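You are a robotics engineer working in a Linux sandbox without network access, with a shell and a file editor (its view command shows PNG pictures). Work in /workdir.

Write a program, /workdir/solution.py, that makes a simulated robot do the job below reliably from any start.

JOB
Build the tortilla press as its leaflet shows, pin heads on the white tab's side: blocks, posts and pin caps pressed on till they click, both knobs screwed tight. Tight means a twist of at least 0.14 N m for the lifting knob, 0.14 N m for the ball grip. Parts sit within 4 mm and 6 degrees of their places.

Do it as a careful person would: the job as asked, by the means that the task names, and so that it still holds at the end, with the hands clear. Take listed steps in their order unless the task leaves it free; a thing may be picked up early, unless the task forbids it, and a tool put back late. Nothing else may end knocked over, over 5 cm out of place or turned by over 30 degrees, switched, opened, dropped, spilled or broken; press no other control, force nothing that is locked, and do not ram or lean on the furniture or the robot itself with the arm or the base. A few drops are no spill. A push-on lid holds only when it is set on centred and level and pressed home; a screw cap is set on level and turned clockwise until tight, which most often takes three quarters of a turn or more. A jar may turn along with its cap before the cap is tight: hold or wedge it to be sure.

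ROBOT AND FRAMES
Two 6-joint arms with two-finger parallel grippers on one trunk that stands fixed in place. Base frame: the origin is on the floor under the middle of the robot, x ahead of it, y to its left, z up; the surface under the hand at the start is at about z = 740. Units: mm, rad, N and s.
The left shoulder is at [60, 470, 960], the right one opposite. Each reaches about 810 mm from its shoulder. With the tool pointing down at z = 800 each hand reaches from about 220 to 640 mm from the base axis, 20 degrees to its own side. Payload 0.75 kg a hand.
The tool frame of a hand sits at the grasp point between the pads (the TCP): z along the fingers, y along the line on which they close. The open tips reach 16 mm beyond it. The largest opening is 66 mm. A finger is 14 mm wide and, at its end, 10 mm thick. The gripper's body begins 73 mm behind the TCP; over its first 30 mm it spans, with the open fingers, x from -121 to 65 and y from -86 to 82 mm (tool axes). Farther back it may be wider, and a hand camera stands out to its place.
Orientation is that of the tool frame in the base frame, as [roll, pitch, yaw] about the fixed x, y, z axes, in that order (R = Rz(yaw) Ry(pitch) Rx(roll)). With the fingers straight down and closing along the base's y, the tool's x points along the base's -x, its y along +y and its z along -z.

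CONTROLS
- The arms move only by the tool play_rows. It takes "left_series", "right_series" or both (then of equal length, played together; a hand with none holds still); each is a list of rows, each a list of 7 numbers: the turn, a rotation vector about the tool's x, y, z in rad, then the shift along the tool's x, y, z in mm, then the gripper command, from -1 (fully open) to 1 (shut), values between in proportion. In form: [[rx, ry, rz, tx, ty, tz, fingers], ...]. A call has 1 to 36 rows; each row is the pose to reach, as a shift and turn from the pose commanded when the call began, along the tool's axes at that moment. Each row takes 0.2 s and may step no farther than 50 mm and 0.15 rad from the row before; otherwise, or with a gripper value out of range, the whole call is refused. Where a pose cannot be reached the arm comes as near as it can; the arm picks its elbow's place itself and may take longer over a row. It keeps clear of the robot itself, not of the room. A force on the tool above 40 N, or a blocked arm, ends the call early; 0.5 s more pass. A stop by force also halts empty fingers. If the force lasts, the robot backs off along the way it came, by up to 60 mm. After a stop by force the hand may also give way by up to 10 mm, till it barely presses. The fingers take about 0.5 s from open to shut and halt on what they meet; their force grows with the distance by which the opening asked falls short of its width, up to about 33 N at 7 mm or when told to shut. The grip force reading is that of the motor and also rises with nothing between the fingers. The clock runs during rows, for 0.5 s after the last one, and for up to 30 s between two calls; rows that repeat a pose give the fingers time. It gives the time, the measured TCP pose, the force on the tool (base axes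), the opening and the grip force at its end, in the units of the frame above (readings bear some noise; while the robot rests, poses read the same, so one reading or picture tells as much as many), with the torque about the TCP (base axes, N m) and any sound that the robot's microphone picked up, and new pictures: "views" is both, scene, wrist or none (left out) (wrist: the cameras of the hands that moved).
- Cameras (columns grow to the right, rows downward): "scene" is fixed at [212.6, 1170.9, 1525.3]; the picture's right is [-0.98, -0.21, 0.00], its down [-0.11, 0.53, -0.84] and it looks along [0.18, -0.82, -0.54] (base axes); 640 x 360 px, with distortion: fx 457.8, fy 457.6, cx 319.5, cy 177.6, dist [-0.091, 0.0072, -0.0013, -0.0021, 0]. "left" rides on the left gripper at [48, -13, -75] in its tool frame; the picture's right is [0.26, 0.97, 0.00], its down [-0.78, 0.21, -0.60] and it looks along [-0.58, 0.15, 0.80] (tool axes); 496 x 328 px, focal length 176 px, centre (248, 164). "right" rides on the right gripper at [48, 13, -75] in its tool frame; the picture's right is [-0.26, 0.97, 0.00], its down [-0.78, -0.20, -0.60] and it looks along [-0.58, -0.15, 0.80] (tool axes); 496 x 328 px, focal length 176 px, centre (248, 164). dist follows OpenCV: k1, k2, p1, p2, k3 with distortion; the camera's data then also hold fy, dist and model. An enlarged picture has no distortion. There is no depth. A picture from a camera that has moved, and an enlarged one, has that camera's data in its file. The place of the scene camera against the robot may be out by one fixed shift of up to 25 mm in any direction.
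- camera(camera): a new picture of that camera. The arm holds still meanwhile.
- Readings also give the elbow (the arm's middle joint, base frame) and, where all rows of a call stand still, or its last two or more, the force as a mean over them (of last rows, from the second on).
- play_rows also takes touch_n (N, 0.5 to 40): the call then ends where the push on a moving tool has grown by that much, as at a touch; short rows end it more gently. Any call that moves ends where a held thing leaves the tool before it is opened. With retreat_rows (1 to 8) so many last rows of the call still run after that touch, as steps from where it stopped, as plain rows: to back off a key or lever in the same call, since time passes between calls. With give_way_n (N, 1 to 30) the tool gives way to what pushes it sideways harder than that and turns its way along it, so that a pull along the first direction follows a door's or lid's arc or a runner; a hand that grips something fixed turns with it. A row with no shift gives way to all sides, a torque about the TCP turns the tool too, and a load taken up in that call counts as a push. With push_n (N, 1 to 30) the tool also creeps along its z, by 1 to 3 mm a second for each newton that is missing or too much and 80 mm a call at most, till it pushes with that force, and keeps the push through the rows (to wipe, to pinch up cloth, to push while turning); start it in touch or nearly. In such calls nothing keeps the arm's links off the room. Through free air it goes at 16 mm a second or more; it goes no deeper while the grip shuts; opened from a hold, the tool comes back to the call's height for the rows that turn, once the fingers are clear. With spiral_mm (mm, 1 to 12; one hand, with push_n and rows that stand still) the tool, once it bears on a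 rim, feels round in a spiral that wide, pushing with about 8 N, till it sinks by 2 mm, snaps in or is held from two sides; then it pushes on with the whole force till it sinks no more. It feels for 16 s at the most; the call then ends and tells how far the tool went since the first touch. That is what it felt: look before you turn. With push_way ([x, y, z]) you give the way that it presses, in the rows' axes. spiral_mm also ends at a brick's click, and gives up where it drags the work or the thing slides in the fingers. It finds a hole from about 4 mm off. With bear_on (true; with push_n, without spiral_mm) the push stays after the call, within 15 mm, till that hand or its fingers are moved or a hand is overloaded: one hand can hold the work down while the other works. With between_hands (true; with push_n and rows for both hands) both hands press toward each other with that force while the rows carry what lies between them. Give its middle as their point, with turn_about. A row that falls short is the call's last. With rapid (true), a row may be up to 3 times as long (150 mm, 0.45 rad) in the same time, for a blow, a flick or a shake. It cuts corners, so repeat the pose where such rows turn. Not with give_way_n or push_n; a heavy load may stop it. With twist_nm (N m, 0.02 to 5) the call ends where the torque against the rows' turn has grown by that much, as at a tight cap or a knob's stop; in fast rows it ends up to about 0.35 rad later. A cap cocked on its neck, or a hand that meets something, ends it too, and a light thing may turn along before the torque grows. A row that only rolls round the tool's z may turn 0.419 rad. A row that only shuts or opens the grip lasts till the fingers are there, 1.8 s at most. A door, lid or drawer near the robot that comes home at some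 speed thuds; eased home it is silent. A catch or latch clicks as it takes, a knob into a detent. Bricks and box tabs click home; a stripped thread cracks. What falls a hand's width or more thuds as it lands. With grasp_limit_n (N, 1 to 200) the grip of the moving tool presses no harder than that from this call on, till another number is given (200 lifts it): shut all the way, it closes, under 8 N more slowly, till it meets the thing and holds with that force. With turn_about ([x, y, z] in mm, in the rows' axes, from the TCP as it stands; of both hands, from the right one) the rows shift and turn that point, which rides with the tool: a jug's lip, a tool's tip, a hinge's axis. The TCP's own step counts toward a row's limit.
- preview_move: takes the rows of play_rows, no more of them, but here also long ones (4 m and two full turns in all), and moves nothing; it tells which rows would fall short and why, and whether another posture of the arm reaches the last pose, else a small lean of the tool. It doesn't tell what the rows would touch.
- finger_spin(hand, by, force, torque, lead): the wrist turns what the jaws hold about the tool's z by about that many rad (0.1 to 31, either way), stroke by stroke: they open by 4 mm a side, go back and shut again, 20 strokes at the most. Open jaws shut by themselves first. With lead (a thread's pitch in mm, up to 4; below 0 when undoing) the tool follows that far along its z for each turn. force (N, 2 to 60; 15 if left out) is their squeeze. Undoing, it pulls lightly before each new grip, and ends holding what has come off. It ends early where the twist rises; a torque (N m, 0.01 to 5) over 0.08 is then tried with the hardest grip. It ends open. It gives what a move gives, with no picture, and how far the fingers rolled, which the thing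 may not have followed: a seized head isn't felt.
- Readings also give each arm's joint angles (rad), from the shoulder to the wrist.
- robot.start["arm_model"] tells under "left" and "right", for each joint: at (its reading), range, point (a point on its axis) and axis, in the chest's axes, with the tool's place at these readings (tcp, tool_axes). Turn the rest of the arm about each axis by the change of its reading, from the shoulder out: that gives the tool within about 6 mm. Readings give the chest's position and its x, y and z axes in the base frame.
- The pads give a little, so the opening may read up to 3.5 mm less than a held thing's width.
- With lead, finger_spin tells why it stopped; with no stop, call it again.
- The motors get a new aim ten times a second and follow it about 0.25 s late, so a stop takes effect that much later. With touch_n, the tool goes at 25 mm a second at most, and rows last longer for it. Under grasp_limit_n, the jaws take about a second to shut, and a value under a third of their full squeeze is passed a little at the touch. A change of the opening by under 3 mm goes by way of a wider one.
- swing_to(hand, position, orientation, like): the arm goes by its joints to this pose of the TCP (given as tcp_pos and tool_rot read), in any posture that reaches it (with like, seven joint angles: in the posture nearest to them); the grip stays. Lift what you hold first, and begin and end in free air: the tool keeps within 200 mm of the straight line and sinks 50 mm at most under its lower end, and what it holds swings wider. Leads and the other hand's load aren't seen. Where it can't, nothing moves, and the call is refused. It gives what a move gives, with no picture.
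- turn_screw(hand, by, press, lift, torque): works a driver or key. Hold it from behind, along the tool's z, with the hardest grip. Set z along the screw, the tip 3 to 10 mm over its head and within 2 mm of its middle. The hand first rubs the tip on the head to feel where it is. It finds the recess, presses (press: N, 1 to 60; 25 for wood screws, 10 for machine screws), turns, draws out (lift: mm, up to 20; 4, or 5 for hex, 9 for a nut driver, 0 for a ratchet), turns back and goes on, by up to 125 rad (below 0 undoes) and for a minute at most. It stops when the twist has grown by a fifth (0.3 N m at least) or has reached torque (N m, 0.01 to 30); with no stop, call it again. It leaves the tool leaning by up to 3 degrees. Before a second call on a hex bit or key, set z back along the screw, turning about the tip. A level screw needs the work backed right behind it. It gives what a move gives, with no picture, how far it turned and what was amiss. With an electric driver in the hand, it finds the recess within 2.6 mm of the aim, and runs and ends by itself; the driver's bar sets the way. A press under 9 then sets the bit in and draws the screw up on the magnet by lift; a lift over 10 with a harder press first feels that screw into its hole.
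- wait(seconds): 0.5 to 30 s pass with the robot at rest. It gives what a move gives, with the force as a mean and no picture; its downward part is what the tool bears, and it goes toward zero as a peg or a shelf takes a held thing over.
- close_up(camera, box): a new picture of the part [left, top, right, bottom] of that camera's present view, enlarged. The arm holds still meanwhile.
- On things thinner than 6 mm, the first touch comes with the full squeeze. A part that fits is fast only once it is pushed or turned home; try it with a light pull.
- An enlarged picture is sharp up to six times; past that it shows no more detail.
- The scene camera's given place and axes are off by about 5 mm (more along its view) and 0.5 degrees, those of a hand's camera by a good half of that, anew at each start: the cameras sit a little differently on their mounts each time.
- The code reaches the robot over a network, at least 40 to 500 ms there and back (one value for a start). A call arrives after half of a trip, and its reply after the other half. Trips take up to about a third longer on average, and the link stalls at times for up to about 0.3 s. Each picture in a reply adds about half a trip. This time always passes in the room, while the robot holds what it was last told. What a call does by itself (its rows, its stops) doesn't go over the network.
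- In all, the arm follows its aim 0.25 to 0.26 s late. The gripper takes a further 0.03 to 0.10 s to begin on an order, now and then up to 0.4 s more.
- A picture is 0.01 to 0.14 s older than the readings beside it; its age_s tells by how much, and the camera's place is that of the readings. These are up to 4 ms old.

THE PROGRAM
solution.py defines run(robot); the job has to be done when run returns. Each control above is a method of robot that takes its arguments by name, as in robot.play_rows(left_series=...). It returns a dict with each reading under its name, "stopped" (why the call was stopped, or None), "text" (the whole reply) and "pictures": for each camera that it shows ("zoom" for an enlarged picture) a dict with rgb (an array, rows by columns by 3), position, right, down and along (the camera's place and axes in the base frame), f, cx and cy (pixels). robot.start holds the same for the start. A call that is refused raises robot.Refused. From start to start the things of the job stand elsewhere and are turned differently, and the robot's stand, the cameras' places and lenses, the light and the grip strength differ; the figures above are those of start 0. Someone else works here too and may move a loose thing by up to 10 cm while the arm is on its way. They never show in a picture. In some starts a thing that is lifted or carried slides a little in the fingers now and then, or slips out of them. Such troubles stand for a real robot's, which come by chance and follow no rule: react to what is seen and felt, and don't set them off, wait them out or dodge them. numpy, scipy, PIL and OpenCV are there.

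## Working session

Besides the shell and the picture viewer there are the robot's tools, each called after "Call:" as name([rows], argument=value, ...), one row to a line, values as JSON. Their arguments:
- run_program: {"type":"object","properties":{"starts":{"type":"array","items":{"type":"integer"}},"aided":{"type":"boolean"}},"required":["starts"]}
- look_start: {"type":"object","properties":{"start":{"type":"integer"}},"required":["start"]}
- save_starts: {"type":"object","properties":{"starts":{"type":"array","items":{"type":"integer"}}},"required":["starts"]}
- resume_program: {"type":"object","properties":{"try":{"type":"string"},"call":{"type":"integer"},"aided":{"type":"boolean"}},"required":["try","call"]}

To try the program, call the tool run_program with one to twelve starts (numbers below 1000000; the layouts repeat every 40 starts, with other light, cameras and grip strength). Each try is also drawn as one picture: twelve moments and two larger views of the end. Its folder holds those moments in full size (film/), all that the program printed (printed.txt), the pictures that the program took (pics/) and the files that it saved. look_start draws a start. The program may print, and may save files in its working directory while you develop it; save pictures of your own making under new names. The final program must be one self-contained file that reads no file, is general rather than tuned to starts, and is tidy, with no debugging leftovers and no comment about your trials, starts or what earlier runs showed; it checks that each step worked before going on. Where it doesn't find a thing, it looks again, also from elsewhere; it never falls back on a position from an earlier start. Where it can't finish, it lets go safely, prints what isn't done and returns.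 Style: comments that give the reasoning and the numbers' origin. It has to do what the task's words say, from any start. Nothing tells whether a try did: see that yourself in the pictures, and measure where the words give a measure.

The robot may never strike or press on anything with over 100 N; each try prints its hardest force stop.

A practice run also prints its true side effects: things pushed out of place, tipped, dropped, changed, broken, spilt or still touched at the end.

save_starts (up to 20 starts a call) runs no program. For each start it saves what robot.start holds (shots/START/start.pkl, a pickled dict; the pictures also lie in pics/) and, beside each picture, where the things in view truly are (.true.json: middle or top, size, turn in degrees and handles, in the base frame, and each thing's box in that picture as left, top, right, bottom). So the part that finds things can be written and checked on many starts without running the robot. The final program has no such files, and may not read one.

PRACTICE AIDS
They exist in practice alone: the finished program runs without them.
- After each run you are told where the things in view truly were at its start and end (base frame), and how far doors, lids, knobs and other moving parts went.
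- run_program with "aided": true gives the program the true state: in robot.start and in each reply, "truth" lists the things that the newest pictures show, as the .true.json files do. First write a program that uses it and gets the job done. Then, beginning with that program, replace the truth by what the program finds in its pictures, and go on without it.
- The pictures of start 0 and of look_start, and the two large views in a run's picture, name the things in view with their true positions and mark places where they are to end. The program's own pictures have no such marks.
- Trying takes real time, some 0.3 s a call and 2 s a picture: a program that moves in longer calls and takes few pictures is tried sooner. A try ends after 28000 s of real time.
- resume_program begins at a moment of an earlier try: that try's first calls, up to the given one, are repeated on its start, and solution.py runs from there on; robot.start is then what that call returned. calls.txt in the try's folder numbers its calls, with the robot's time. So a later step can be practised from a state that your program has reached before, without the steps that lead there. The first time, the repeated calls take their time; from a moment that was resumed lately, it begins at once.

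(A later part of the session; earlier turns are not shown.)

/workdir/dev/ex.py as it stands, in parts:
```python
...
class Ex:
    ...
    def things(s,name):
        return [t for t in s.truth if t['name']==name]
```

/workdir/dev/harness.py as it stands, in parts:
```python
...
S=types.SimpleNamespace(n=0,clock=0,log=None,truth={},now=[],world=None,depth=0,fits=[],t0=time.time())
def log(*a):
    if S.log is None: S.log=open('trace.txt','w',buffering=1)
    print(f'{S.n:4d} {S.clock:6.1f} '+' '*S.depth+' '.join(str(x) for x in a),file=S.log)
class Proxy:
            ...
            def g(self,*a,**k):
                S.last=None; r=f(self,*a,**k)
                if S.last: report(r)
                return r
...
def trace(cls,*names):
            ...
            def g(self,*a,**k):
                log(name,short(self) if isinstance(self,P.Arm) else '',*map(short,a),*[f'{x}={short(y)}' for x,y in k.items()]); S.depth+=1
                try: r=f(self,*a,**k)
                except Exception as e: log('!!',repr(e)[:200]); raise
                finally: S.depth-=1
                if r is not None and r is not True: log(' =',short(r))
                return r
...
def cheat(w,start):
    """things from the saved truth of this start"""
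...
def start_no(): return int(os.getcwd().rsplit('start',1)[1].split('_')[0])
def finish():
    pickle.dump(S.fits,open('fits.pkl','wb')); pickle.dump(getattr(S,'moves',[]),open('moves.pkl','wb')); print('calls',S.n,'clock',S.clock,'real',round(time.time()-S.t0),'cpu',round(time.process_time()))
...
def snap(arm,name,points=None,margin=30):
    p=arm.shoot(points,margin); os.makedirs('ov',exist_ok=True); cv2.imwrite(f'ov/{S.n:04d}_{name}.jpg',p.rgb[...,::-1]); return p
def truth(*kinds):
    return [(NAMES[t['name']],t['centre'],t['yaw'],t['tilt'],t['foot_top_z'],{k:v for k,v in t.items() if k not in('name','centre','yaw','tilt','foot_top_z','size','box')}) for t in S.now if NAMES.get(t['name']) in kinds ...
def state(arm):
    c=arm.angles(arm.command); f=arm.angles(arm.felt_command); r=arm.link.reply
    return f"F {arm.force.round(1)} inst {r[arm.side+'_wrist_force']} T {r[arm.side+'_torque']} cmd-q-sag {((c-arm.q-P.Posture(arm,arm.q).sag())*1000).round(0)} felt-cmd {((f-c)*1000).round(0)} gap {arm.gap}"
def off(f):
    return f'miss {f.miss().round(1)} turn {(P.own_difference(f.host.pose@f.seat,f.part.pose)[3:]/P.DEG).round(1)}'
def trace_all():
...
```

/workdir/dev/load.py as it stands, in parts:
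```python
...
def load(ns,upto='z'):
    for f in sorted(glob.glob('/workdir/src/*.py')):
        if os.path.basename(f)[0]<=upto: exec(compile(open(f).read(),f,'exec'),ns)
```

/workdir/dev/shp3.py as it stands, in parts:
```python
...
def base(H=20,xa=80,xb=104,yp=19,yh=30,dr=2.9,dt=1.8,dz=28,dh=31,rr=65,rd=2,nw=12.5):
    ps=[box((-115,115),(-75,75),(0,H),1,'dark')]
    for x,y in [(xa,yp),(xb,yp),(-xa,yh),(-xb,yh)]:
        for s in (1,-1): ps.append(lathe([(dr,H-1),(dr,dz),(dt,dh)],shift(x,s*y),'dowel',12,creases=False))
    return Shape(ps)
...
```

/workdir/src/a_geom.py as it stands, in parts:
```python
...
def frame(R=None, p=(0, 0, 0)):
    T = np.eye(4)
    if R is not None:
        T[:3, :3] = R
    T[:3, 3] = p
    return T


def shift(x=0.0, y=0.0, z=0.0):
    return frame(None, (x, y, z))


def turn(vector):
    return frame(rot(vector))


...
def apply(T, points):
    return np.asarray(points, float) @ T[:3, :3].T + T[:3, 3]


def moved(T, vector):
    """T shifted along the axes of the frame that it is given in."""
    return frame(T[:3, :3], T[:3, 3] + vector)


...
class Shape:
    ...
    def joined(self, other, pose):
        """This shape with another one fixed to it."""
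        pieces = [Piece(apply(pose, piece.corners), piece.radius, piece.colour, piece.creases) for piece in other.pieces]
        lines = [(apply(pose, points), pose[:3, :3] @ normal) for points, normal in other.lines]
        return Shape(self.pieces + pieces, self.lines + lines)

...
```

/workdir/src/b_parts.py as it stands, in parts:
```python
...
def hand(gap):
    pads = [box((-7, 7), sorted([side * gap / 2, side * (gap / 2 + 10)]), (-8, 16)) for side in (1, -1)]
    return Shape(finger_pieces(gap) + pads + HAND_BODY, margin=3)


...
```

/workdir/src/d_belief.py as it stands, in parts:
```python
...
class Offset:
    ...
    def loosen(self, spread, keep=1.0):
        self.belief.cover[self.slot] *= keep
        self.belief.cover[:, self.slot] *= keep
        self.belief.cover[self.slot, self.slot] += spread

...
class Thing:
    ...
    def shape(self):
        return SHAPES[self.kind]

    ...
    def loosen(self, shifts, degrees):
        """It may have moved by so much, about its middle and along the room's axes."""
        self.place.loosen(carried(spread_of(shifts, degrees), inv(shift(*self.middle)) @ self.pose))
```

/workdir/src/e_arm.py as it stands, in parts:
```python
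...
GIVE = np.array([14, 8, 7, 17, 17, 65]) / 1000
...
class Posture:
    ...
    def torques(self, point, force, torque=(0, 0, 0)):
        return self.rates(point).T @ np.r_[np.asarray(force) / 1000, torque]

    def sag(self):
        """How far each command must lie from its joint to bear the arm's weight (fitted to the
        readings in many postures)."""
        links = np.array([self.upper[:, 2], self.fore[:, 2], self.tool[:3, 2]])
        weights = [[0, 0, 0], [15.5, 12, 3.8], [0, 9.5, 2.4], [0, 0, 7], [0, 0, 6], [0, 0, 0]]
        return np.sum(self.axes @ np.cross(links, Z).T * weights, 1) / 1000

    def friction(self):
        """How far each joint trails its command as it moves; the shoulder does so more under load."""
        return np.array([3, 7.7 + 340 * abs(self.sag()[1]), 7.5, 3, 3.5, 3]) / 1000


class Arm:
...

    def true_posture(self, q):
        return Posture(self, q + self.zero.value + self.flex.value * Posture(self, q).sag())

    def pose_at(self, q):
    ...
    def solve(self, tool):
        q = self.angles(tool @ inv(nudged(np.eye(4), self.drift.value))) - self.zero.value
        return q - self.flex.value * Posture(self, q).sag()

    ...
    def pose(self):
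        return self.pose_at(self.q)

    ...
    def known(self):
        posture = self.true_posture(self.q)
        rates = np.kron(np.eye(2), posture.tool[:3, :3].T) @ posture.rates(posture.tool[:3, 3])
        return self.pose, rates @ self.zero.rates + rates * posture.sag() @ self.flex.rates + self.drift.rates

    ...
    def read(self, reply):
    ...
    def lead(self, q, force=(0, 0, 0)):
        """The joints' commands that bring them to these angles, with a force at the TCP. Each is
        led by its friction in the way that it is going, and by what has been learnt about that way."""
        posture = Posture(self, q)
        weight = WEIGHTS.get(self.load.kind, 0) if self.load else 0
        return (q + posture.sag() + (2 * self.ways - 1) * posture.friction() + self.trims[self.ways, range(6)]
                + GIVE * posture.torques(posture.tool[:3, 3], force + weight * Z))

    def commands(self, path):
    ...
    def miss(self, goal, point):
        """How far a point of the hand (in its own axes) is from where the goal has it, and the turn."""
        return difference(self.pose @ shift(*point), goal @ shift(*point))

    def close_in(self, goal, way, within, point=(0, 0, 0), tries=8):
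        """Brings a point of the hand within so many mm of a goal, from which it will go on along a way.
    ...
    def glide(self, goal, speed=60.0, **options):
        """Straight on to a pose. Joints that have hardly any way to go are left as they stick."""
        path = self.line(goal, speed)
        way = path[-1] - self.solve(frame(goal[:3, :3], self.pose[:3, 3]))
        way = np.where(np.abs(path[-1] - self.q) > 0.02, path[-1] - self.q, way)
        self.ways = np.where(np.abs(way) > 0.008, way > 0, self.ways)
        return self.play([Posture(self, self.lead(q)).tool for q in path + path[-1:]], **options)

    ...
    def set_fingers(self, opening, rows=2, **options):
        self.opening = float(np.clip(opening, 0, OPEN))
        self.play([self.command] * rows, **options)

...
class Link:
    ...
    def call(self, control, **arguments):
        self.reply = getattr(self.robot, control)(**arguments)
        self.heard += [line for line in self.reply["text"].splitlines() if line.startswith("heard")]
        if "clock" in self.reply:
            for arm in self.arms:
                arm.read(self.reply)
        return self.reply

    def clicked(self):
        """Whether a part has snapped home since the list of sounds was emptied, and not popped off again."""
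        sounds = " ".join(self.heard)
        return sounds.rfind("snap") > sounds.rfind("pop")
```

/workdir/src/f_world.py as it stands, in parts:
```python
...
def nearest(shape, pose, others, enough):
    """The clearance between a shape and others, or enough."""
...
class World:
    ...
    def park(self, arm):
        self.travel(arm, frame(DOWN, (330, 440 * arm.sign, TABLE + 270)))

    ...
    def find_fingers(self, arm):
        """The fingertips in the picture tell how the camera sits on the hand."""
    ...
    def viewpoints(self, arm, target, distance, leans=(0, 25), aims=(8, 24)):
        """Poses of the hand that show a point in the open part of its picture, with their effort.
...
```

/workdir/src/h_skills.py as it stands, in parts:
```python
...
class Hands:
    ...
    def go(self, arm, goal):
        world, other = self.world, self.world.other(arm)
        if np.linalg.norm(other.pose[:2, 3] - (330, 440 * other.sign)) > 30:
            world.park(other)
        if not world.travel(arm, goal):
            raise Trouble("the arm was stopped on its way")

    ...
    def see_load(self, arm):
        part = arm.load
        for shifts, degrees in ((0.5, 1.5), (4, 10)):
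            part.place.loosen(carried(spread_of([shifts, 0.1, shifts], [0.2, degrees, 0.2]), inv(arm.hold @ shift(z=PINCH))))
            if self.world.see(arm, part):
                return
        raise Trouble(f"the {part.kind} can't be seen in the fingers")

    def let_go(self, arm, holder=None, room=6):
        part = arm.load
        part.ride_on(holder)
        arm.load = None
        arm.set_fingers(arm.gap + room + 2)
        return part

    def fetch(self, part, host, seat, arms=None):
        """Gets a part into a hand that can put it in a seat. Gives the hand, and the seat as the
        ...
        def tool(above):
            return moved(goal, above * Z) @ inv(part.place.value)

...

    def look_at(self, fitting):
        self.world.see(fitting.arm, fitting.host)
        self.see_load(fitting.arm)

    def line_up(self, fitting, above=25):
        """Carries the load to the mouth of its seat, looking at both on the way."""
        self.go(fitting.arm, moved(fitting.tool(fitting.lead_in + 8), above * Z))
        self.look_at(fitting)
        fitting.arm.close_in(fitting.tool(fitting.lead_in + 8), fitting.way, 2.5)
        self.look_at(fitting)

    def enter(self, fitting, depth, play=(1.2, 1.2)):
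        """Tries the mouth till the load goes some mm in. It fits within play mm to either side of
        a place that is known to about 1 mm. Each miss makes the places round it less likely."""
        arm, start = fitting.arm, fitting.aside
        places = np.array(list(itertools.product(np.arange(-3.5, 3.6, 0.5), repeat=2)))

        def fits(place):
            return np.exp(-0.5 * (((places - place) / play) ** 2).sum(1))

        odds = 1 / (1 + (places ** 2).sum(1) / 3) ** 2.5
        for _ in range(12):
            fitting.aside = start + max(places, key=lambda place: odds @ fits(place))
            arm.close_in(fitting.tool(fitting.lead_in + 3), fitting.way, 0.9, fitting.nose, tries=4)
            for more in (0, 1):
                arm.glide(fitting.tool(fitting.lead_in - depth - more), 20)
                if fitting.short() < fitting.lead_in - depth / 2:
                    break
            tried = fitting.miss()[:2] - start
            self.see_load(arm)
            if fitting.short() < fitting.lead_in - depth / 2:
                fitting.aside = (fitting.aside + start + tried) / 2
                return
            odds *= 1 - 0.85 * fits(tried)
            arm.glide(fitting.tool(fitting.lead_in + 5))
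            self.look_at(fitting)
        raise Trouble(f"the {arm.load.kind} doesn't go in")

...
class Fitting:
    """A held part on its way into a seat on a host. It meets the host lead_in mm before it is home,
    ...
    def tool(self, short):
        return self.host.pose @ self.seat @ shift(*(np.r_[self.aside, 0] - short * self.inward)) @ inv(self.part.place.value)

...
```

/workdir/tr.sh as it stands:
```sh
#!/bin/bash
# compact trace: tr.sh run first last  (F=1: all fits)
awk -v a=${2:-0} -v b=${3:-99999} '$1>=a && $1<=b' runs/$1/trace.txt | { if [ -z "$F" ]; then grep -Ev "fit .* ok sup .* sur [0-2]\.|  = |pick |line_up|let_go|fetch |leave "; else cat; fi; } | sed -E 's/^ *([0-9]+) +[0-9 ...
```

View /workdir/v/m.png

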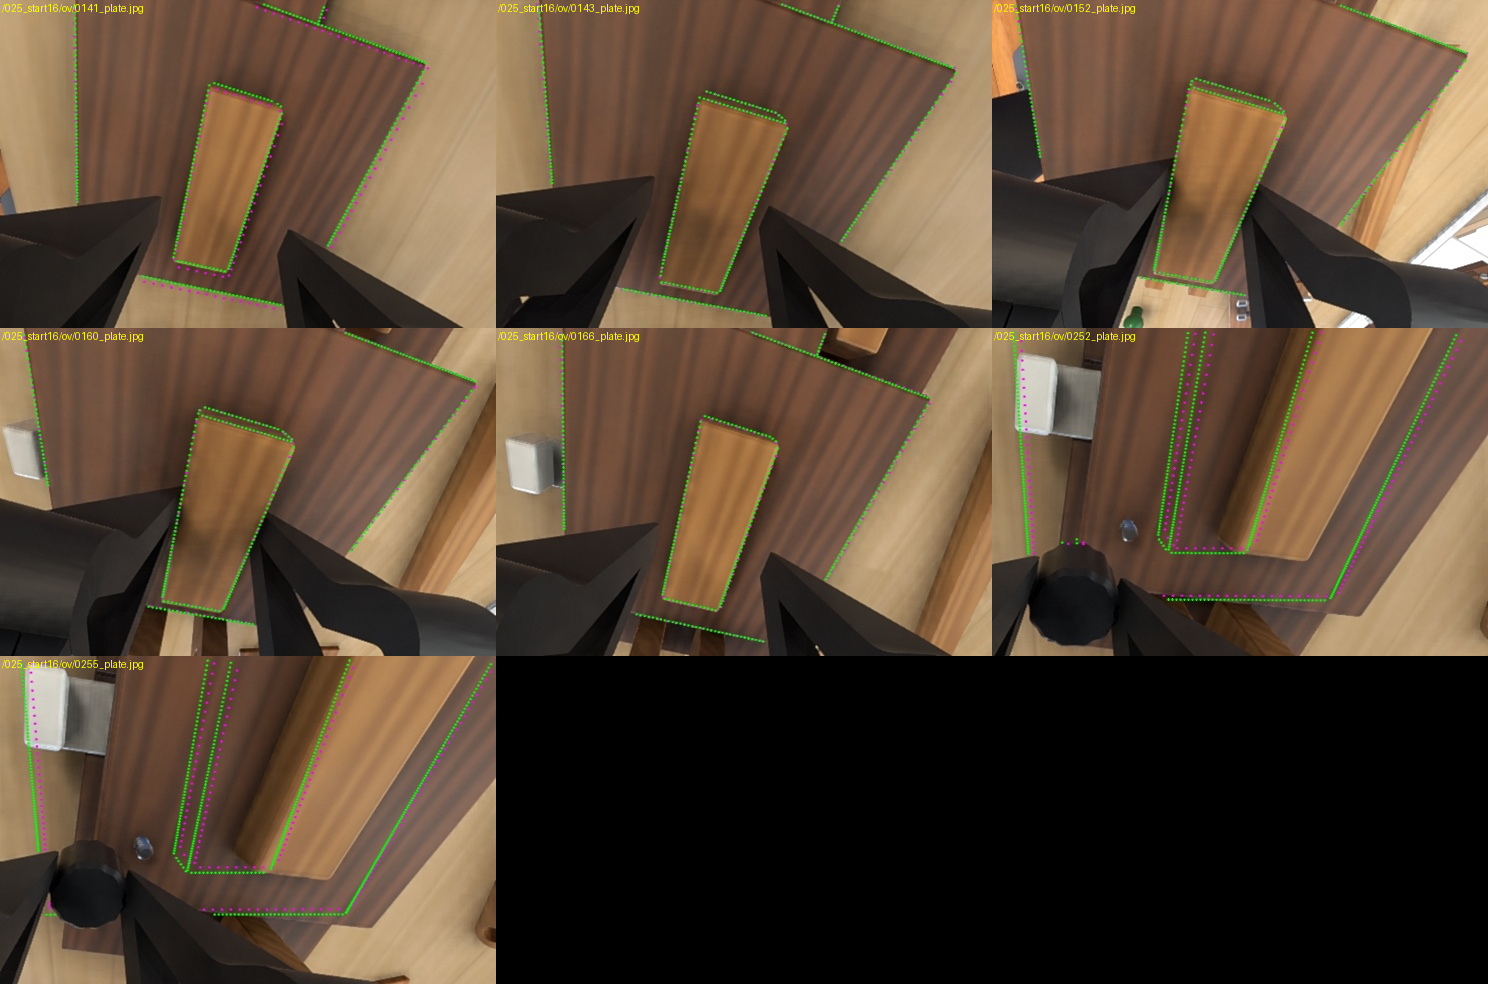

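```bash
cd /workdir; python3 - <<'E'
import re
p='src/e_arm.py'; s=open(p).read()
s=s.replace('''    def true_posture(self, q):
        return Posture(self, q + self.zero.value + self.flex.value * Posture(self, q).sag())
''','''    def sag(self, q, force=(0, 0, 0)):
        """As Posture.sag, with the load's weight and a force that the TCP exerts."""
        posture, weight = Posture(self, q), WEIGHTS.get(self.load.kind, 0) if self.load else 0
        return posture.sag() + GIVE * posture.torques(posture.tool[:3, 3], force + weight * Z)

    def true_posture(self, q):
        return Posture(self, q + self.zero.value + self.flex.value * self.sag(q))
''')
s=s.replace("return q - self.flex.value * Posture(self, q).sag()","return q - self.flex.value * self.sag(q)")
s=s.replace("rates * posture.sag() @ self.flex.rates","rates * self.sag(self.q) @ self.flex.rates")
s=s.replace('''        posture = Posture(self, q)
        weight = WEIGHTS.get(self.load.kind, 0) if self.load else 0
        return (q + posture.sag() + (2 * self.ways - 1) * posture.friction() + self.trims[self.ways, range(6)]
                + GIVE * posture.torques(posture.tool[:3, 3], force + weight * Z))
''','''        return q + self.sag(q, force) + (2 * self.ways - 1) * Posture(self, q).friction() + self.trims[self.ways, range(6)]
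''')
open(p,'w').write(s)
p='src/h_skills.py'; s=open(p).read()
s=s.replace('''    def look_at(self, fitting):
        self.world.see(fitting.arm, fitting.host)
        self.see_load(fitting.arm)
''','''    def see_work(self, arm, host, touched=False):
        """The press slides under 3 N, so after a touch it may stand anywhere near its old place."""
        root = host.holder or host
        for shifts, degrees in ((1.5, 0.7) if touched else (0, 0), (5, 2.5), (12, 6)):
            root.loosen([shifts, shifts, 0], [0, 0, degrees])
            if self.world.see(arm, host):
                return True
        return False

    def look_at(self, fitting, touched=False):
        self.see_work(fitting.arm, fitting.host, touched)
        self.see_load(fitting.arm)
''')
s=s.replace('''            tried = fitting.miss()[:2] - start
            self.see_load(arm)
''','''            tried = fitting.miss()[:2] - start
            self.look_at(fitting, touched=True)
''')
open(p,'w').write(s)
E
cat > solution.py <<'E'
import sys; sys.path.insert(0,'/workdir/dev')
from harness import *
from prog import *
def run(robot):
    trace_all(); trace(Hands,'leave')
    w=S.world=World(Proxy(robot)); cheat(w,start_no()); H=Hands(w); base=w.all('base')[0]; rest=w.all('rest')[0]; L,R=w.arms
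    for k in PIN_LENGTH: GRIPS[k]=[g for g in GRIPS[k] if g.pose[2,0]<0]
    for a in w.arms: w.park(a)
    for a in w.arms[::-1]:
        H.go(a,w.viewpoints(a,np.array([400,100*a.sign,750]),260)[0][1]); w.find_fingers(a); w.see(a,base)
    def loose(kind): return min([t for t in w.all(kind) if t.holder in (None,rest)],key=lambda t:np.linalg.norm(t.middle-base.middle))
    def leave(f,room=6): H.leave(f,room); log('END',f.part.kind,off(f),truth(f.part.kind,'base')); snap(f.arm,'end')
    def upright(kind,seat):
        arm,seat=H.fetch(loose(kind),base,seat); f=Fitting(arm,base,seat,DOWEL); H.line_up(f); w.link.heard=[]; H.enter(f,6)
        for short in (0,-2,-4,-7):
            arm.glide(f.tool(short),20)
            if w.link.clicked(): break
        leave(f); base.shape=base.shape.joined(f.part.shape,seat); w.things.remove(f.part)
    def pin(kind,seat):
        n=PIN_LENGTH[kind]; part=loose(kind)
        arm,seat2=H.fetch(part,base,seat@shift(z=-5)); seat2=seat2@shift(z=5)
        f=Fitting(arm,base,seat2,n,(0,0,n),Z); H.line_up(f); H.enter(f,8,(2,2))
        for k in range(14):
            s=f.short()
            if s<5.5: break
            arm.glide(f.tool(max(s-12,3.5)),20); H.look_at(f,True); log(off(f),truth(kind,'base'))
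        snap(arm,'in')
        hold=inv(part.place.value); H.let_go(arm,base,2); home=base.pose@seat2
        arm.glide(home@shift(z=-26)@hold); arm.set_fingers(0)
        back=next(b for b in np.arange(25,5,-.5) if nearest(hand(0),home@shift(z=-b)@hold,[(part.shape,home)],5)<=0); log('back',back)
        arm.glide(home@shift(z=-back+2)@hold,20); snap(arm,'pushed')
        arm.glide(home@shift(z=-26)@hold); arm.set_fingers(50); arm.glide(moved(arm.pose,50*Z)); part.loosen(2,1); H.see_work(arm,base,True); w.see(arm,part); log('END',kind,off(f),truth(kind,'base')); snap(arm,'after')
    def screw(kind,host,stud):
        GRIPS[kind]=GRIPS[kind][:1]; host=w.all(host)[0]
        arm,seat=H.fetch(loose(kind),host,shift(*stud)); f=Fitting(arm,host,seat,11); H.line_up(f); snap(arm,'lined'); H.enter(f,4)
        for s in (4,1,-2):
            arm.glide(f.tool(s),20); H.see_load(arm); log(off(f),truth(kind))
            if f.short()>s+1.5: break
        snap(arm,'on')
        for k in range(5):
            r=w.link.call('finger_spin',hand=arm.side,by=8,force=15,torque=.2,lead=1.0); arm.command=arm.felt_command; arm.opening=arm.gap
            log(off(f),state(arm)); snap(arm,'spun'); log(truth(kind,'base',host.kind))
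            if 'twist' in r['text'] or 'tight' in r['text']: break
        leave(f)
    def cap(seat,pinkind):
        part=loose('cap'); pin=w.all(pinkind)[0]
        arm,seat2=H.fetch(part,base,seat@shift(z=3)); seat2=seat2@shift(z=-3)
        f=Fitting(arm,base,seat2,9,(0,0,0),-Z); H.line_up(f); w.see(arm,pin); snap(arm,'lined'); f.aside=np.array([0,.8]); w.link.heard=[]
        arm.close_in(f.tool(12),f.way,.8,f.nose,tries=5); H.look_at(f); log(off(f))
        for s in (7,4,1,-2):
            arm.glide(f.tool(s),20); H.see_load(arm); log(off(f),truth('cap',pinkind)); snap(arm,'cap')
            if w.link.clicked(): break
        leave(f,2)
    def shove():
        base_from=base.pose; H.go(L,frame(base_from[:3,:3]@turn(np.pi*Z)[:3,:3]@DOWN,apply(base_from,(-140,0,90)))); L.set_fingers(66)
        L.glide(moved(L.pose,-68*Z)); L.glide(moved(L.pose,base_from[:3,0]*130),40); snap(L,'shoved'); log(truth('base')); L.glide(moved(L.pose,-base_from[:3,0]*20)); L.glide(moved(L.pose,80*Z))
    steps={0:[(screw,'knob','plate',PLATE_STUD)],5:[(screw,'ball','lever',LEVER_STUD)],
      2:[(upright,'block',shift(-92,30,20)),(upright,'block',shift(-92,-30,20)),(pin,'long pin',shift(-92,-38,32)@ACROSS),(cap,shift(-92,39,32)@ACROSS,'long pin'),(shove,)],
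      3:[(upright,'post',shift(92,19,20)),(upright,'post',shift(92,-19,20)),(pin,'short pin',shift(92,-27,70)@ACROSS),(cap,shift(92,28,70)@ACROSS,'short pin')]}[start_no()]
    for f,*a in steps:
        try: log('#### step',f.__name__); f(*a)
        except Exception:
            traceback.print_exc()
            if any(a.load for a in w.arms) or f is upright: break
    finish()
E
cat dev/dry2.py | head -30
```

```text
import sys; sys.path.insert(0,'/workdir/dev')
from harness import *
from prog import *
SEATS=[('block',shift(-92,30,20)),('block',shift(-92,-30,20)),('post',shift(92,19,20)),('post',shift(92,-19,20)),('disc',shift(z=18)),('plate',shift(.5,0,22)),('long pin',shift(-92,-38,32)@ACROSS),('knob',shift(.5,0,22)@shift(*PLATE_STUD)),('lever',shift(-10.5,0,60)),('short pin',shift(92,-27,70)@ACROSS),('cap',shift(-92,39,32)@ACROSS),('cap',shift(92,28,70)@ACROSS),('ball',shift(-112.5,0,80))]
def lean(h): return round(np.arccos(-(h.pose@h.grip.pose)[2,2])/DEG)
if __name__=='__main__':
 for n in map(int,sys.argv[1:]):
    st=pickle.load(open(f'/workdir/shots/{n}/start.pkl','rb'))
    class R: start=st; Refused=Exception
    S.truth={}; w=World(R()); cheat(w,n); L,Rr=w.arms; H=Hands(w); base=w.all('base')[0]; out=[]; t=time.time()
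    for kind,seat in SEATS:
        ps=[p for p in w.all(kind) if p.holder is None]
        if not ps: out.append(kind+' none'); continue
        part=ps[0]; txt=kind+':'
        try:
          for k in range(3):
            take,put,direct=H.planner.plan(part,likenesses(kind,base.pose@seat),w.arms)
            txt+=f' {take.arm.side[0]}{take.cost:.1f}/{lean(take)}>{put.cost:.1f}/{lean(put)}'+('' if direct else f'@{put.pose[0,3]:.0f},{put.pose[1,3]:.0f}')
            part.place.value=put.pose
            if direct: break
        except Trouble as e: txt+=' FAIL'
        part.place.value=base.pose@seat; part.ride_on(base); out.append(txt)
    print(n,f'{time.time()-t:.0f}s','; '.join(out))
```

Call:
run_program(starts=[0,2,3,5], aided=true)

```text
start 0: the program ran to its end; ended at 302 s after 64 calls; force stops 0; side effects: none; picture: runs/026_start0/film.png
truly, at the start (base frame, mm): press base middle [390.0, 134.0, 756.0], turned -94.0 degrees; pressing disc middle [525.0, 363.0, 751.0], turned -85.0 degrees; top plate middle [347.0, 360.0, 759.0], turned 88.0 degrees; press lever middle [555.0, 131.0, 756.0], turned -101.0 degrees; long pin middle [533.0, -49.0, 758.0], turned 90.0 degrees; short pin middle [522.0, -83.0, 758.0], turned 90.0 degrees; hinge block middle [651.0, -144.0, 753.0], turned -23.0 degrees; hinge block middle [449.0, -32.0, 753.0], turned 87.0 degrees; lever post middle [401.0, -62.0, 773.0], turned -91.0 degrees; lever post middle [306.0, -100.0, 773.0], turned 25.0 degrees; pin cap middle [529.0, -116.0, 757.0], turned 90.0 degrees; pin cap middle [529.0, -150.0, 757.0], turned 90.0 degrees; lifting knob middle [358.0, -156.0, 750.0], turned 95.0 degrees; ball grip middle [429.0, -183.0, 759.0], turned 23.0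 degrees; pin rest middle [529.0, -99.0, 748.0], turned -90.0 degrees
truly, at the end (base frame, mm): press base middle [390.0, 134.0, 756.0], turned -94.0 degrees; pressing disc middle [543.0, 448.0, 751.0], turned -76.0 degrees; top plate middle [324.0, 396.0, 759.0], turned 67.0 degrees; press lever middle [555.0, 131.0, 756.0], turned -101.0 degrees; long pin middle [533.0, -49.0, 758.0], turned 90.0 degrees; short pin middle [522.0, -83.0, 758.0], turned 90.0 degrees; hinge block middle [651.0, -144.0, 753.0], turned -23.0 degrees; hinge block middle [449.0, -32.0, 753.0], turned 87.0 degrees; lever post middle [401.0, -62.0, 773.0], turned -91.0 degrees; lever post middle [306.0, -100.0, 773.0], turned 25.0 degrees; pin cap middle [529.0, -116.0, 757.0], turned 90.0 degrees; pin cap middle [529.0, -150.0, 757.0], turned 90.0 degrees; lifting knob middle [394.0, 426.0, 771.0], turned 141.0 degrees; ball grip middle [429.0, -183.0, 759.0], turned 23.0 degrees; mill paddle middle [485.0, 580.0, 786.0], turned 120.0 degrees; sieve disc middle [350.0, 585.0, 751.0], turned 90.0 degrees
calls 64 clock 299.6 real 366 cpu 11

start 2: the program ran to its end; ended at 427 s after 214 calls; force stops 0; side effects: none; picture: runs/026_start2/film.png
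truly, at the start (base frame, mm): press base middle [405.0, 98.0, 756.0], turned -91.0 degrees; pressing disc middle [548.0, 320.0, 751.0], turned 11.0 degrees; top plate middle [356.0, 393.0, 759.0], turned -83.0 degrees; press lever middle [636.0, -66.0, 756.0], turned 90.0 degrees; long pin middle [529.0, -60.0, 758.0], turned 90.0 degrees; short pin middle [518.0, -94.0, 758.0], turned 90.0 degrees; hinge block middle [283.0, 18.0, 753.0], turned 103.0 degrees; hinge block middle [404.0, -83.0, 753.0], turned 118.0 degrees; lever post middle [371.0, -185.0, 773.0], turned -57.0 degrees; lever post middle [523.0, 32.0, 773.0], turned -58.0 degrees; pin cap middle [525.0, -127.0, 757.0], turned 90.0 degrees; pin cap middle [525.0, -161.0, 757.0], turned 90.0 degrees; lifting knob middle [343.0, -65.0, 750.0], turned 166.0 degrees; ball grip middle [436.0, -188.0, 759.0], turned -103.0 degrees; pin rest middle [525.0, -110.0, 748.0], turned -90.0 degrees
truly, at the end (base frame, mm): press base middle [412.0, -4.0, 756.0], turned -95.0 degrees; pressing disc middle [548.0, 320.0, 751.0], turned 11.0 degrees; top plate middle [356.0, 393.0, 759.0], turned -83.0 degrees; press lever middle [636.0, -66.0, 756.0], turned 90.0 degrees; long pin middle [416.0, 87.0, 773.0], turned 85.0 degrees; short pin middle [526.0, -160.0, 758.0], turned 113.0 degrees; hinge block middle [451.0, 84.0, 775.0], turned 85.0 degrees; hinge block middle [391.0, 90.0, 776.0], turned 87.0 degrees; lever post middle [371.0, -185.0, 773.0], turned -57.0 degrees; lever post middle [523.0, 32.0, 773.0], turned -58.0 degrees; pin cap middle [467.0, 83.0, 771.0], turned 81.0 degrees; pin cap middle [558.0, -220.0, 757.0], turned 113.0 degrees; lifting knob middle [335.0, -125.0, 750.0], turned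 160.0 degrees; ball grip middle [436.0, -188.0, 759.0], turned -103.0 degrees; pin rest middle [539.0, -173.0, 748.0], turned -67.0 degrees; tortilla press leaflet middle [783.0, 117.0, 873.0], turned -89.0 degrees
calls 214 clock 427.1 real 658 cpu 36

start 3: the program ran to its end; ended at 263 s after 157 calls; force stops 0; side effects: none; picture: runs/026_start3/film.png
truly, at the start (base frame, mm): press base middle [406.0, 100.0, 756.0], turned -91.0 degrees; pressing disc middle [599.0, 410.0, 751.0], turned -109.0 degrees; top plate middle [360.0, 367.0, 759.0], turned -80.0 degrees; press lever middle [547.0, 164.0, 756.0], turned -87.0 degrees; long pin middle [534.0, -61.0, 758.0], turned 98.0 degrees; short pin middle [528.0, -97.0, 758.0], turned 98.0 degrees; hinge block middle [363.0, -193.0, 753.0], turned 71.0 degrees; hinge block middle [419.0, -209.0, 753.0], turned -41.0 degrees; lever post middle [642.0, -175.0, 773.0], turned 6.0 degrees; lever post middle [295.0, -44.0, 773.0], turned 59.0 degrees; pin cap middle [539.0, -129.0, 757.0], turned 98.0 degrees; pin cap middle [544.0, -162.0, 757.0], turned 98.0 degrees; lifting knob middle [300.0, -112.0, 750.0], turned -52.0 degrees; ball grip middle [380.0, -95.0, 759.0], turned 43.0 degrees; pin rest middle [537.0, -112.0, 748.0], turned -82.0 degrees
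truly, at the end (base frame, mm): press base middle [406.0, 100.0, 756.0], turned -91.0 degrees; pressing disc middle [599.0, 410.0, 751.0], turned -109.0 degrees; top plate middle [360.0, 367.0, 759.0], turned -80.0 degrees; press lever middle [547.0, 164.0, 756.0], turned -87.0 degrees; long pin middle [534.0, -64.0, 758.0], turned 98.0 degrees; hinge block middle [363.0, -193.0, 753.0], turned 71.0 degrees; hinge block middle [419.0, -209.0, 753.0], turned -41.0 degrees; lever post middle [385.0, 9.0, 795.0], turned 89.0 degrees; lever post middle [423.0, 8.0, 795.0], turned 89.0 degrees; pin cap middle [282.0, -25.0, 748.0], turned 60.0 degrees; pin cap middle [544.0, -165.0, 757.0], turned 97.0 degrees; lifting knob middle [300.0, -112.0, 750.0], turned -52.0 degrees; ball grip middle [380.0, -95.0, 759.0], turned 43.0 degrees; pin rest middle [537.0, -114.0, 748.0], turned -82.0 degrees
Traceback (most recent call last):
  File "solution.py", line 61, in run
    try: log('#### step',f.__name__); f(*a)
                                      ~^^^^
  File "solution.py", line 47, in cap
    arm,seat2=H.fetch(part,base,seat@shift(z=3)); seat2=seat2@shift(z=-3)
              ~~~~~~~^^^^^^^^^^^^^^^^^^^^^^^^^^^
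  File "/workdir/dev/harness.py", line 76, in g
    try: r=f(self,*a,**k)
           ~^^^^^^^^^^^^^
  File "/workdir/src/h_skills.py", line 65, in fetch
    self.pick(part, take)
    ~~~~~~~~~^^^^^^^^^^^^
  File "/workdir/dev/harness.py", line 76, in g
    try: r=f(self,*a,**k)
           ~^^^^^^^^^^^^^
  File "/workdir/src/h_skills.py", line 23, in pick
    raise Trouble(f"the {part.kind} is not where it was")
prog.Trouble: the cap is not where it was
calls 157 clock 263.0 real 413 cpu 26

start 5: the program ran to its end; ended at 18 s after 9 calls; force stops 0; side effects: none; picture: runs/026_start5/film.png
truly, at the start (base frame, mm): press base middle [395.0, 115.0, 756.0], turned -90.0 degrees; pressing disc middle [547.0, 371.0, 751.0], turned -89.0 degrees; top plate middle [366.0, 378.0, 759.0], turned -82.0 degrees; press lever middle [570.0, 146.0, 756.0], turned 63.0 degrees; long pin middle [553.0, -79.0, 758.0], turned 103.0 degrees; short pin middle [551.0, -115.0, 758.0], turned 103.0 degrees; hinge block middle [295.0, -54.0, 753.0], turned -64.0 degrees; hinge block middle [307.0, -125.0, 753.0], turned -58.0 degrees; lever post middle [608.0, 9.0, 773.0], turned 29.0 degrees; lever post middle [283.0, 46.0, 773.0], turned -73.0 degrees; pin cap middle [565.0, -146.0, 757.0], turned 103.0 degrees; pin cap middle [573.0, -179.0, 757.0], turned 103.0 degrees; lifting knob middle [356.0, -51.0, 750.0], turned 37.0 degrees; ball grip middle [372.0, -186.0, 759.0], turned 115.0 degrees; pin rest middle [561.0, -129.0, 748.0], turned -77.0 degrees
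truly, at the end (base frame, mm): press base middle [395.0, 115.0, 756.0], turned -90.0 degrees; pressing disc middle [547.0, 371.0, 751.0], turned -89.0 degrees; top plate middle [366.0, 378.0, 759.0], turned -82.0 degrees; press lever middle [570.0, 146.0, 756.0], turned 63.0 degrees; long pin middle [553.0, -79.0, 758.0], turned 103.0 degrees; short pin middle [551.0, -115.0, 758.0], turned 103.0 degrees; hinge block middle [295.0, -54.0, 753.0], turned -64.0 degrees; hinge block middle [307.0, -125.0, 753.0], turned -58.0 degrees; lever post middle [608.0, 9.0, 773.0], turned 29.0 degrees; lever post middle [283.0, 46.0, 773.0], turned -73.0 degrees; pin cap middle [565.0, -146.0, 757.0], turned 103.0 degrees; pin cap middle [573.0, -179.0, 757.0], turned 103.0 degrees; lifting knob middle [356.0, -51.0, 750.0], turned 37.0 degrees; ball grip middle [372.0, -186.0, 759.0], turned 115.0 degrees; pin rest middle [561.0, -129.0, 748.0], turned -77.0 degrees; tortilla press leaflet middle [766.0, 116.0, 873.0], turned -86.0 degrees
Traceback (most recent call last):
  File "solution.py", line 61, in run
    try: log('#### step',f.__name__); f(*a)
                                      ~^^^^
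  File "solution.py", line 35, in screw
    arm,seat=H.fetch(loose(kind),host,shift(*stud)); f=Fitting(arm,host,seat,11); H.line_up(f); snap(arm,'lined'); H.enter(f,4)
             ~~~~~~~^^^^^^^^^^^^^^^^^^^^^^^^^^^^^^^
  File "/workdir/dev/harness.py", line 76, in g
    try: r=f(self,*a,**k)
           ~^^^^^^^^^^^^^
  File "/workdir/src/h_skills.py", line 62, in fetch
    take, put, direct = self.planner.plan(part, likenesses(part.kind, host.pose @ seat), arms or self.world.arms)
                        ~~~~~~~~~~~~~~~~~^^^^^^^^^^^^^^^^^^^^^^^^^^^^^^^^^^^^^^^^^^^^^^^^^^^^^^^^^^^^^^^^^^^^^^^^
  File "/workdir/dev/harness.py", line 152, in plan
    t=time.process_time(); r=pl(self,part,*a,**k); lean=lambda h:round(np.arccos(-(h.pose@h.grip.pose)[2,2])/P.DEG)
                             ~~^^^^^^^^^^^^^^^^^^
  File "/workdir/src/g_plan.py", line 102, in plan
    raise Trouble(f"no hand can take the {part.kind} to its place")
prog.Trouble: no hand can take the ball to its place
calls 9 clock 17.3 real 23 cpu 3
```

```bash
cd /workdir; W=330 ./tr.sh 026_start0 38; echo; W=260 ./tr.sh 026_start2 95
```

```text
40 fit plate ok sup 0.83 sur 3.7 n 389 d [-2.2 -1.1 -0.9] [-1.5 -0.5 -0.2]
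42 close_in left [400.4 412.4 799.8] 0.7/-0.4/0.5 [0.7 -0.1 0.4] F [1 -0.2 2.6]
45 enter Fitting 4
47 close_in left [400.7 412.5 794.8] 1.2/0.2/0.3 0.8/-1.1/0.3 [0.8 -0.1 1.1] F [-2 -0.6 1.9]
48 truth plate [347,361,759] 88.0 0 [740,778]
48 glide left [400.7 412.5 787.8] left [0.2 0 0] F [1.9 0.1 6.1] miss [0 -0.2 7] turn [0 -0.1 0.1]
51 glide left [400.2 413.3 784.7] left [-0.5 0.5 -2.4] F [-0.1 0.6 18.3] miss [0.6 0.4 6.4] turn [0.2 0.1 -0.2]
52 miss [0.7 0.7 6.4] turn [0.3 1.5 -0.3] [('knob',[400,415,774],-76,0,[764,784])]
54 truth plate [345,361,759] 88.0 0 [740,778]
54 > finger_spin {'hand': 'left','by': 8,'force': 15,'torque': 0.2,'lead': 1.0} fingers rolled: 7.994 | strokes: 6
54 miss [0.6 -2.3 4] turn [-9.6 2.8 142.8] F [-3.2 -0.2 1.8] inst [-2.8,0.2,2.1] T [0.04,0.19,-0.05] cmd-q-sag [-4 4 -4 1 -3 3] felt-cmd [0 0 0 0 0 0] gap 37.1
55 [('base',[390,134,756],-94,0,[740,772]),('plate',[345,361,759],88,0,[740,778]),('knob',[399,415,773],-175,0,[763,783])]
56 truth disc [543,448,751] -76.0 0 [740,762]
56 truth plate [343,373,759] 90.0 0 [740,778]
56 > finger_spin {'hand': 'left','by': 8,'force': 15,'torque': 0.2,'lead': 1.0} fingers rolled: 7.103 | strokes: 4
56 miss [1.2 -0.7 -3.3] turn [-5.9 3.1 106.4] F [2 -1.3 5.3] inst [2.8,-2.1,4.9] T [0.21,0.25,0.07] cmd-q-sag [-4 12 8 1 -5 -5] felt-cmd [0 0 0 0 0 0] gap 65.6
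57 [('base',[390,134,756],-94,0,[740,772]),('plate',[343,373,759],90,0,[740,778]),('knob',[395,429,772],137,0,[762,782])]
58 truth plate [325,395,759] 65.0 0 [740,778]
58 > finger_spin {'hand': 'left','by': 8,'force': 15,'torque': 0.2,'lead': 1.0} fingers rolled: 5.463 | strokes: 7 | stopped: the twist at the wrist rose to the torque asked for
58 miss [-2.2 -1.3 -3.9] turn [-9.9 3.7 152.5] F [2.4 -0.1 0.6] inst [2,0.4,1.4] T [0.1,0.23,-0.06] cmd-q-sag [0 -1 3 1 -4 4] felt-cmd [0 0 0 0 0 0] gap 38.4
59 [('base',[390,134,756],-94,0,[740,772]),('plate',[325,395,759],65,0,[740,778]),('knob',[396,424,771],139,0,[761,781])]
60 truth plate [323,396,759] 67.0 0 [740,778]
60 truth knob [393,427,771] 141.0 0 [761,781]
60 fingers left 46.4 gap 46.4
61 truth plate [324,396,759] 67.0 0 [740,778]
61 truth knob [394,426,771] 141.0 0 [761,781]
61 glide left [399.7 417.6 826.5] left [-1.5 0.2 -1.6] F [-0.2 0.4 -5.6] 
62 fit plate FAIL sup 0.06 sur 2.9 n 400 d [3.9 -0.1 -1.6] [-0.3 -0.7 0.8]
63 fit knob FAIL sup 0.51 sur 4.9 n 152 d [2.6 7.8 1.9] [0.9 0.8 0.5]
63 END knob miss [-2.7 -0.4 -4.1] turn [-9.9 3.6 152.6] [('base',[390,134,756],-94,0,[740,772]),('knob',[394,426,771],141,0,[761,781])]

95 fingers left 0 gap 15.8
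96 glide left [299.1 -80.7 788.9] left [1.4 -2.5 4.8] F [1.6 -2.6 -5.3] 
97 travel left [263.4 190.3 811]
101 close_in left [263.8 191.1 786.5] 2.0/-0.5/0.3 [-0.5 -0.3 2] F [-3.6 5.1 1.3]
103 enter Fitting 8 (2 2)
104 close_in left [268.7 191 786.7] 0.9/-0.3/0.2 [-0.3 -0.3 0.8] F [-3.7 5.5 0.9]
105 glide left [279.7 190.8 786.7] left [-0.1 0.4 0.2] F [-4 5.8 0.5] miss [0.7 0.3 -77.9] turn [-0.1 0.1 0.1]
108 glide left [292.5 190.2 786.7] left [0.3 -0.3 0.4] F [-3.9 5.7 2.6] miss [-0.5 0.6 -65.5] turn [-0.1 -0.3 0.1]
110 miss [-0.1 0.5 -64.6] turn [0.2 -0.2 0.1] [('base',[405,98,756],-91,0,[740,772]),('long pin',[338,191,774],90,92,[763,785])]
111 glide left [304.8 189.8 786.7] left [-0.2 0.5 -0.4] F [-5.1 6.3 1] miss [0.6 0.1 -52.4] turn [-0.2 -0.1 0.2]
113 miss [0.9 -1.5 -52.1] turn [0.8 -0.2 0.3] [('base',[405,98,756],-91,0,[740,772]),('long pin',[351,190,775],89,92,[763,786])]
114 glide left [317.6 189.6 786.8] left [-1.2 0.7 -0.2] F [-4.6 5.7 1.5] miss [0.6 0 -38.9] turn [-0.1 -0.3 0.1]
116 miss [0.1 3.9 -38.8] turn [-2.7 -0.7 -0] [('base',[405,98,756],-91,0,[740,772]),('long pin',[365,190,774],89,93,[762,787])]
117 glide left [330.5 189.4 786.5] left [-0.3 0.8 0.3] F [-6.1 5.9 2.5] miss [0 1.4 -26.6] turn [-0.6 -0.6 0.2]
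119 miss [-0 2.7 -25.4] turn [-1.4 -0.5 0.4] [('base',[405,98,756],-91,0,[740,772]),('long pin',[378,190,774],89,92,[762,785])]
120 truth base [406,99,756] -91.0 0 [740,772]
120 truth block [438,190,775] 89.0 0 [762,788]
120 truth block [378,191,775] 89.0 0 [762,788]
120 glide left [343.8 189.3 786.4] left [2.8 -0.7 0.8] F [-5.5 4.3 0.8] miss [-0.7 2.1 -16.4] turn [-0.7 -0.1 0.6]
122 miss [-0.6 2.7 -17.5] turn [-1.1 -0.7 0.6] [('base',[406,99,756],-91,0,[740,772]),('long pin',[388,191,774],89,92,[762,785])]
123 truth base [407,100,756] -92.0 0 [740,772]
123 truth block [441,190,775] 88.0 0 [762,788]
123 truth block [381,193,775] 88.0 0 [762,788]
123 glide left [353.4 189.8 786.3] left [1.2 -1.4 1] F [-4.4 4.4 1] miss [-1.4 2.4 -6.9] turn [-0.7 -0.2 0.4]
124 truth base [408,100,756] -92.0 0 [740,772]
125 truth block [442,190,775] 87.0 0 [762,788]
125 truth block [382,193,775] 88.0 0 [762,788]
125 miss [-1.5 5.2 -9.5] turn [-2.6 -1.3 0.3] [('base',[408,100,756],-93,0,[740,772]),('long pin',[400,192,774],89,91,[763,785])]
126 truth base [414,97,756] -94.0 0 [740,773]
126 truth block [450,187,776] 86.0 0 [763,789]
126 truth block [390,191,776] 86.0 0 [763,789]
126 glide left [358.4 191.6 786.1] left [-4.3 1.3 0.1] F [1.1 -1.9 -1.2] miss [0.9 0.2 0.8] turn [-0 -0.3 0.2]
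127 fit base ok sup 0.74 sur 5.3 n 353 d [1.8 6.4 0.7] [-0 0 -1.8]
128 miss [-2.2 5.5 -8.3] turn [-2.6 -1.9 0] [('base',[414,97,756],-94,0,[740,773]),('long pin',[410,189,775],87,90,[764,785])]
129 truth base [418,97,756] -96.0 0 [740,772]
129 truth block [456,186,775] 84.0 0 [762,788]
129 truth block [397,192,775] 84.0 0 [762,788]
129 glide left [366.8 191 785.9] left [-1.9 -0.7 1.4] F [0.3 -2.1 1.1] miss [-1.5 1.9 -1.7] turn [-0.2 -0.5 0.5]
130 fit base ok sup 0.72 sur 3.4 n 356 d [-0 4 -0.3] [-0.1 0 -1.4]
131 miss [-2.2 5.6 -7.7] turn [-2.5 -1.8 0.5] [('base',[418,97,756],-96,0,[740,772]),('long pin',[416,190,774],86,90,[764,784])]
132 truth block [457,186,775] 84.0 0 [762,788]
132 glide left [372.6 191.9 785.7] left [-2.1 0.2 2.8] F [2.2 -3.7 0.2] miss [-0.3 3 -1.4] turn [-0 -0.3 0.2]
134 miss [-0.4 3.8 -1.7] turn [-0.8 -0.4 0.2] [('base',[418,97,756],-96,0,[740,772]),('long pin',[422,189,773],85,89,[763,784])]
136 truth long pin [422,188,772] 85.0 90 [762,783]
136 fingers left 19.8 gap 19.8
137 truth long pin [422,189,772] 85.0 90 [762,783]
137 glide left [350.3 194.8 785.7] left [-3 2.4 -1] F [5.5 -6 -4.9] 
138 fingers left 0 gap 0.0
138 back 11.5
139 truth long pin [426,188,772] 84.0 90 [762,783]
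139 glide left [366.7 193.1 785.6] left [1.8 1.2 1] F [-6.2 5.6 2.5] 
141 glide left [350.3 194.8 785.7] left [-2.9 2.4 -1] F [5.7 -7 -4] 
142 fingers left 50 gap 49.6
143 glide left [353 192.6 836.7] left [-0.7 2 0] F [0.1 -0.4 -6.1] 
145 END long pin miss [0.3 5.6 0.3] turn [-2.3 -0.2 0.1] [('base',[418,97,756],-96,0,[740,772]),('long pin',[426,188,772],84,90,[762,783])]
146 #### step cap
146 plan cap18 right width 16 0.6/24 > 0.3/24 [302.2 -15.4 748] False cpu 2.0
146 travel left [330 440 1010]
147 travel right [521.6 -131.2 826.5]
151 close_in right [521 -131.6 786.4] 2.1/-0.5/0.2 [-0.9 1.9 0.5] F [-7.3 -7 3.4]
153 close_in right [520.9 -131.6 786.3] 0.1/1.4/0.2 [0 0.1 -1.4] F [-7.7 -7.3 2.8]
154 glide right [520.9 -131.6 771.1] left [-1.2 -1.3 0.6] F [-6.5 -5.5 3.8] 
155 truth short pin [518,-90,758] 90.0 90 [748,768]
155 truth cap [525,-125,757] 90.0 89 [749,765]
155 truth cap [525,-159,757] 90.0 89 [749,766]
155 truth rest [525,-108,748] -90.0 0 [740,757]
155 fingers right 0 gap 15.2
156 truth short pin [518,-91,758] 90.0 90 [747,768]
156 glide right [522.5 -130.2 800.5] left [0.7 -0.1 2.5] F [0.9 1.2 -6] 
157 set_down right [302.2 -15.4 748]
157 travel right [298.4 -11 786.9]
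160 close_in right [298.7 -11.3 770.1] 2.2/-2.1/0.2 [2 -0.9 2.1] F [0 -0.6 2.3]
161 glide right [298.7 -11.3 761.1] left [2.5 -0.2 -0.9] F [0.8 0 5] 
162 truth cap [296,-9,748] -140.0 90 [738,758]
162 fingers right 27.2 gap 27.2
163 glide right [296.8 -11 815.6] left [3.6 4.4 5.3] F [0.2 0.7 -5.8] 
164 plan cap18 left width 16 0.0/0 > 0.2/0 [469.2 182.6 774.1] cpu 0.4
164 travel right [330 -440 1010]
165 travel left [294.9 -7.4 815.9]
168 close_in left [295.7 -8 778.8] 2.3/2.3/0.4 [-0.3 2.2 -2.3] F [0.2 -0.1 2.7]
170 close_in left [295.7 -7.9 778.9] 0.7/0.8/0.3 [0.1 0.7 -0.8] F [-0.5 0.1 2.1]
171 glide left [295.7 -7.9 760.8] left [0.6 1.4 -1.7] F [0.9 -2.6 3] 
172 fingers left 0 gap 14.5
173 glide left [295.3 -8.8 792] left [2.7 -3.6 3.3] F [1.9 -5.4 -5.4] 
174 travel left [491.2 180.4 812.9]
178 close_in left [491.3 179.4 787.7] 0.6/0.1/0.3 [-0.1 0.2 0.6] F [11.9 -7.6 -3.6]
187 close_in left [486.3 179.7 786.7] 1.1/-0.5/0.1 0.9/-0.1/0.1 1.0/0.2/0.2 1.2/0.3/0.3 0.2/-0.8/0.3 [0.8 -0.3 -0] F [12.5 -7.2 -4.2]
189 miss [0.4 0.1 11.5] turn [-0.1 -0.2 0]
190 glide left [481.2 180.2 786.7] left [-0.4 0.3 -1.1] F [12.2 -7 -4.3] miss [0.2 -0.3 7.4] turn [0 -0.2 0]
191 miss [1 -0.8 7.6] turn [-0.2 -0.2 0.1] [('long pin',[426,188,772],84,90,[762,783]),('cap',[480,182,774],86,87,[764,785]),('cap',[525,-159,757],90,89,[749,766])]
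192 truth long pin [425,188,772] 84.0 90 [762,783]
193 truth long pin [424,189,772] 85.0 90 [762,783]
193 glide left [478.2 180.5 786.7] left [-1.1 -0.3 -0.9] F [10.7 -7.9 -4.8] miss [-0.5 -0.2 5.1] turn [-0 -0.2 0.1]
194 miss [0.5 -0.6 5.5] turn [-0.1 -0.1 0.1] [('long pin',[424,189,772],85,90,[762,783]),('cap',[478,183,774],86,87,[763,784]),('cap',[525,-159,757],90,89,[749,766])]
196 glide left [475.2 180.9 786.7] left [-0.5 0.1 0.1] F [11.7 -7.6 -3.8] miss [-0 0.9 1.5] turn [-0 0.1 0.2]
197 miss [0.8 0.5 1.8] turn [-0.1 0.1 0.1] [('long pin',[422,189,772],85,90,[762,783]),('cap',[475,183,773],85,87,[762,783]),('cap',[525,-159,757],90,89,[749,766])]
198 truth long pin [421,189,772] 85.0 90 [762,783]
199 glide left [472.3 181.2 786.8] left [-1.1 -0.6 0] F [12 -7.5 -3.7] miss [-0.8 0.8 -1] turn [-0.1 0 0.2]
200 miss [0.2 0.7 -0.5] turn [-0.1 0 0.2] [('long pin',[421,189,772],84,90,[762,783]),('cap',[472,184,773],85,87,[762,783]),('cap',[525,-159,757],90,89,[749,766])]
202 truth cap [473,184,771] 81.0 98 [760,782]
202 fingers left 18.5 gap 18.6
203 glide left [473 181.7 837.1] left [1.4 -1.1 0.2] F [0 -0.4 -5.1] 
205 END cap miss [0.4 1.7 -0.1] turn [-0.7 0.2 -0.2] [('base',[418,97,756],-96,0,[740,772]),('cap',[473,184,771],81,98,[760,782]),('cap',[525,-159,757],90,89,[749,766])]
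206 #### step shove
206 travel left [433 233.4 832.5]
209 fingers left 66 gap 66.2
210 glide left [432.4 234.7 764.2] left [-0.2 -0.7 -0.9] F [0.6 -1.1 2.9] 
211 truth base [412,-4,756] -95.0 0 [740,772]
211 truth long pin [416,87,773] 86.0 91 [762,785]
211 truth short pin [526,-160,758] 113.0 90 [747,768]
211 truth block [451,85,775] 85.0 0 [762,788]
211 truth block [391,89,777] 86.0 3 [763,791]
211 truth cap [467,83,771] 81.0 99 [760,782]
211 truth cap [558,-220,757] 112.0 87 [749,766]
211 truth knob [335,-125,750] 160.0 0 [740,760]
211 truth rest [539,-173,748] -67.0 0 [740,757]
211 > play_rows {} heard: pop
211 glide left [418.6 106.1 764.8] left [-8.4 -12.1 -0.5] F [-6.7 11.5 3.5] 
212 [('base',[412,-4,756],-95,0,[740,772])]
213 truth block [451,84,775] 85.0 0 [762,788]
213 truth block [391,90,776] 87.0 0 [763,789]
213 glide left [428.9 137.4 765.3] left [0.9 0.5 -0.6] F [9.6 -8.9 -5.8] 
214 glide left [428 136.9 845.9] left [0.9 -0.1 1.8] F [-0.3 -1 -5.1] 
```

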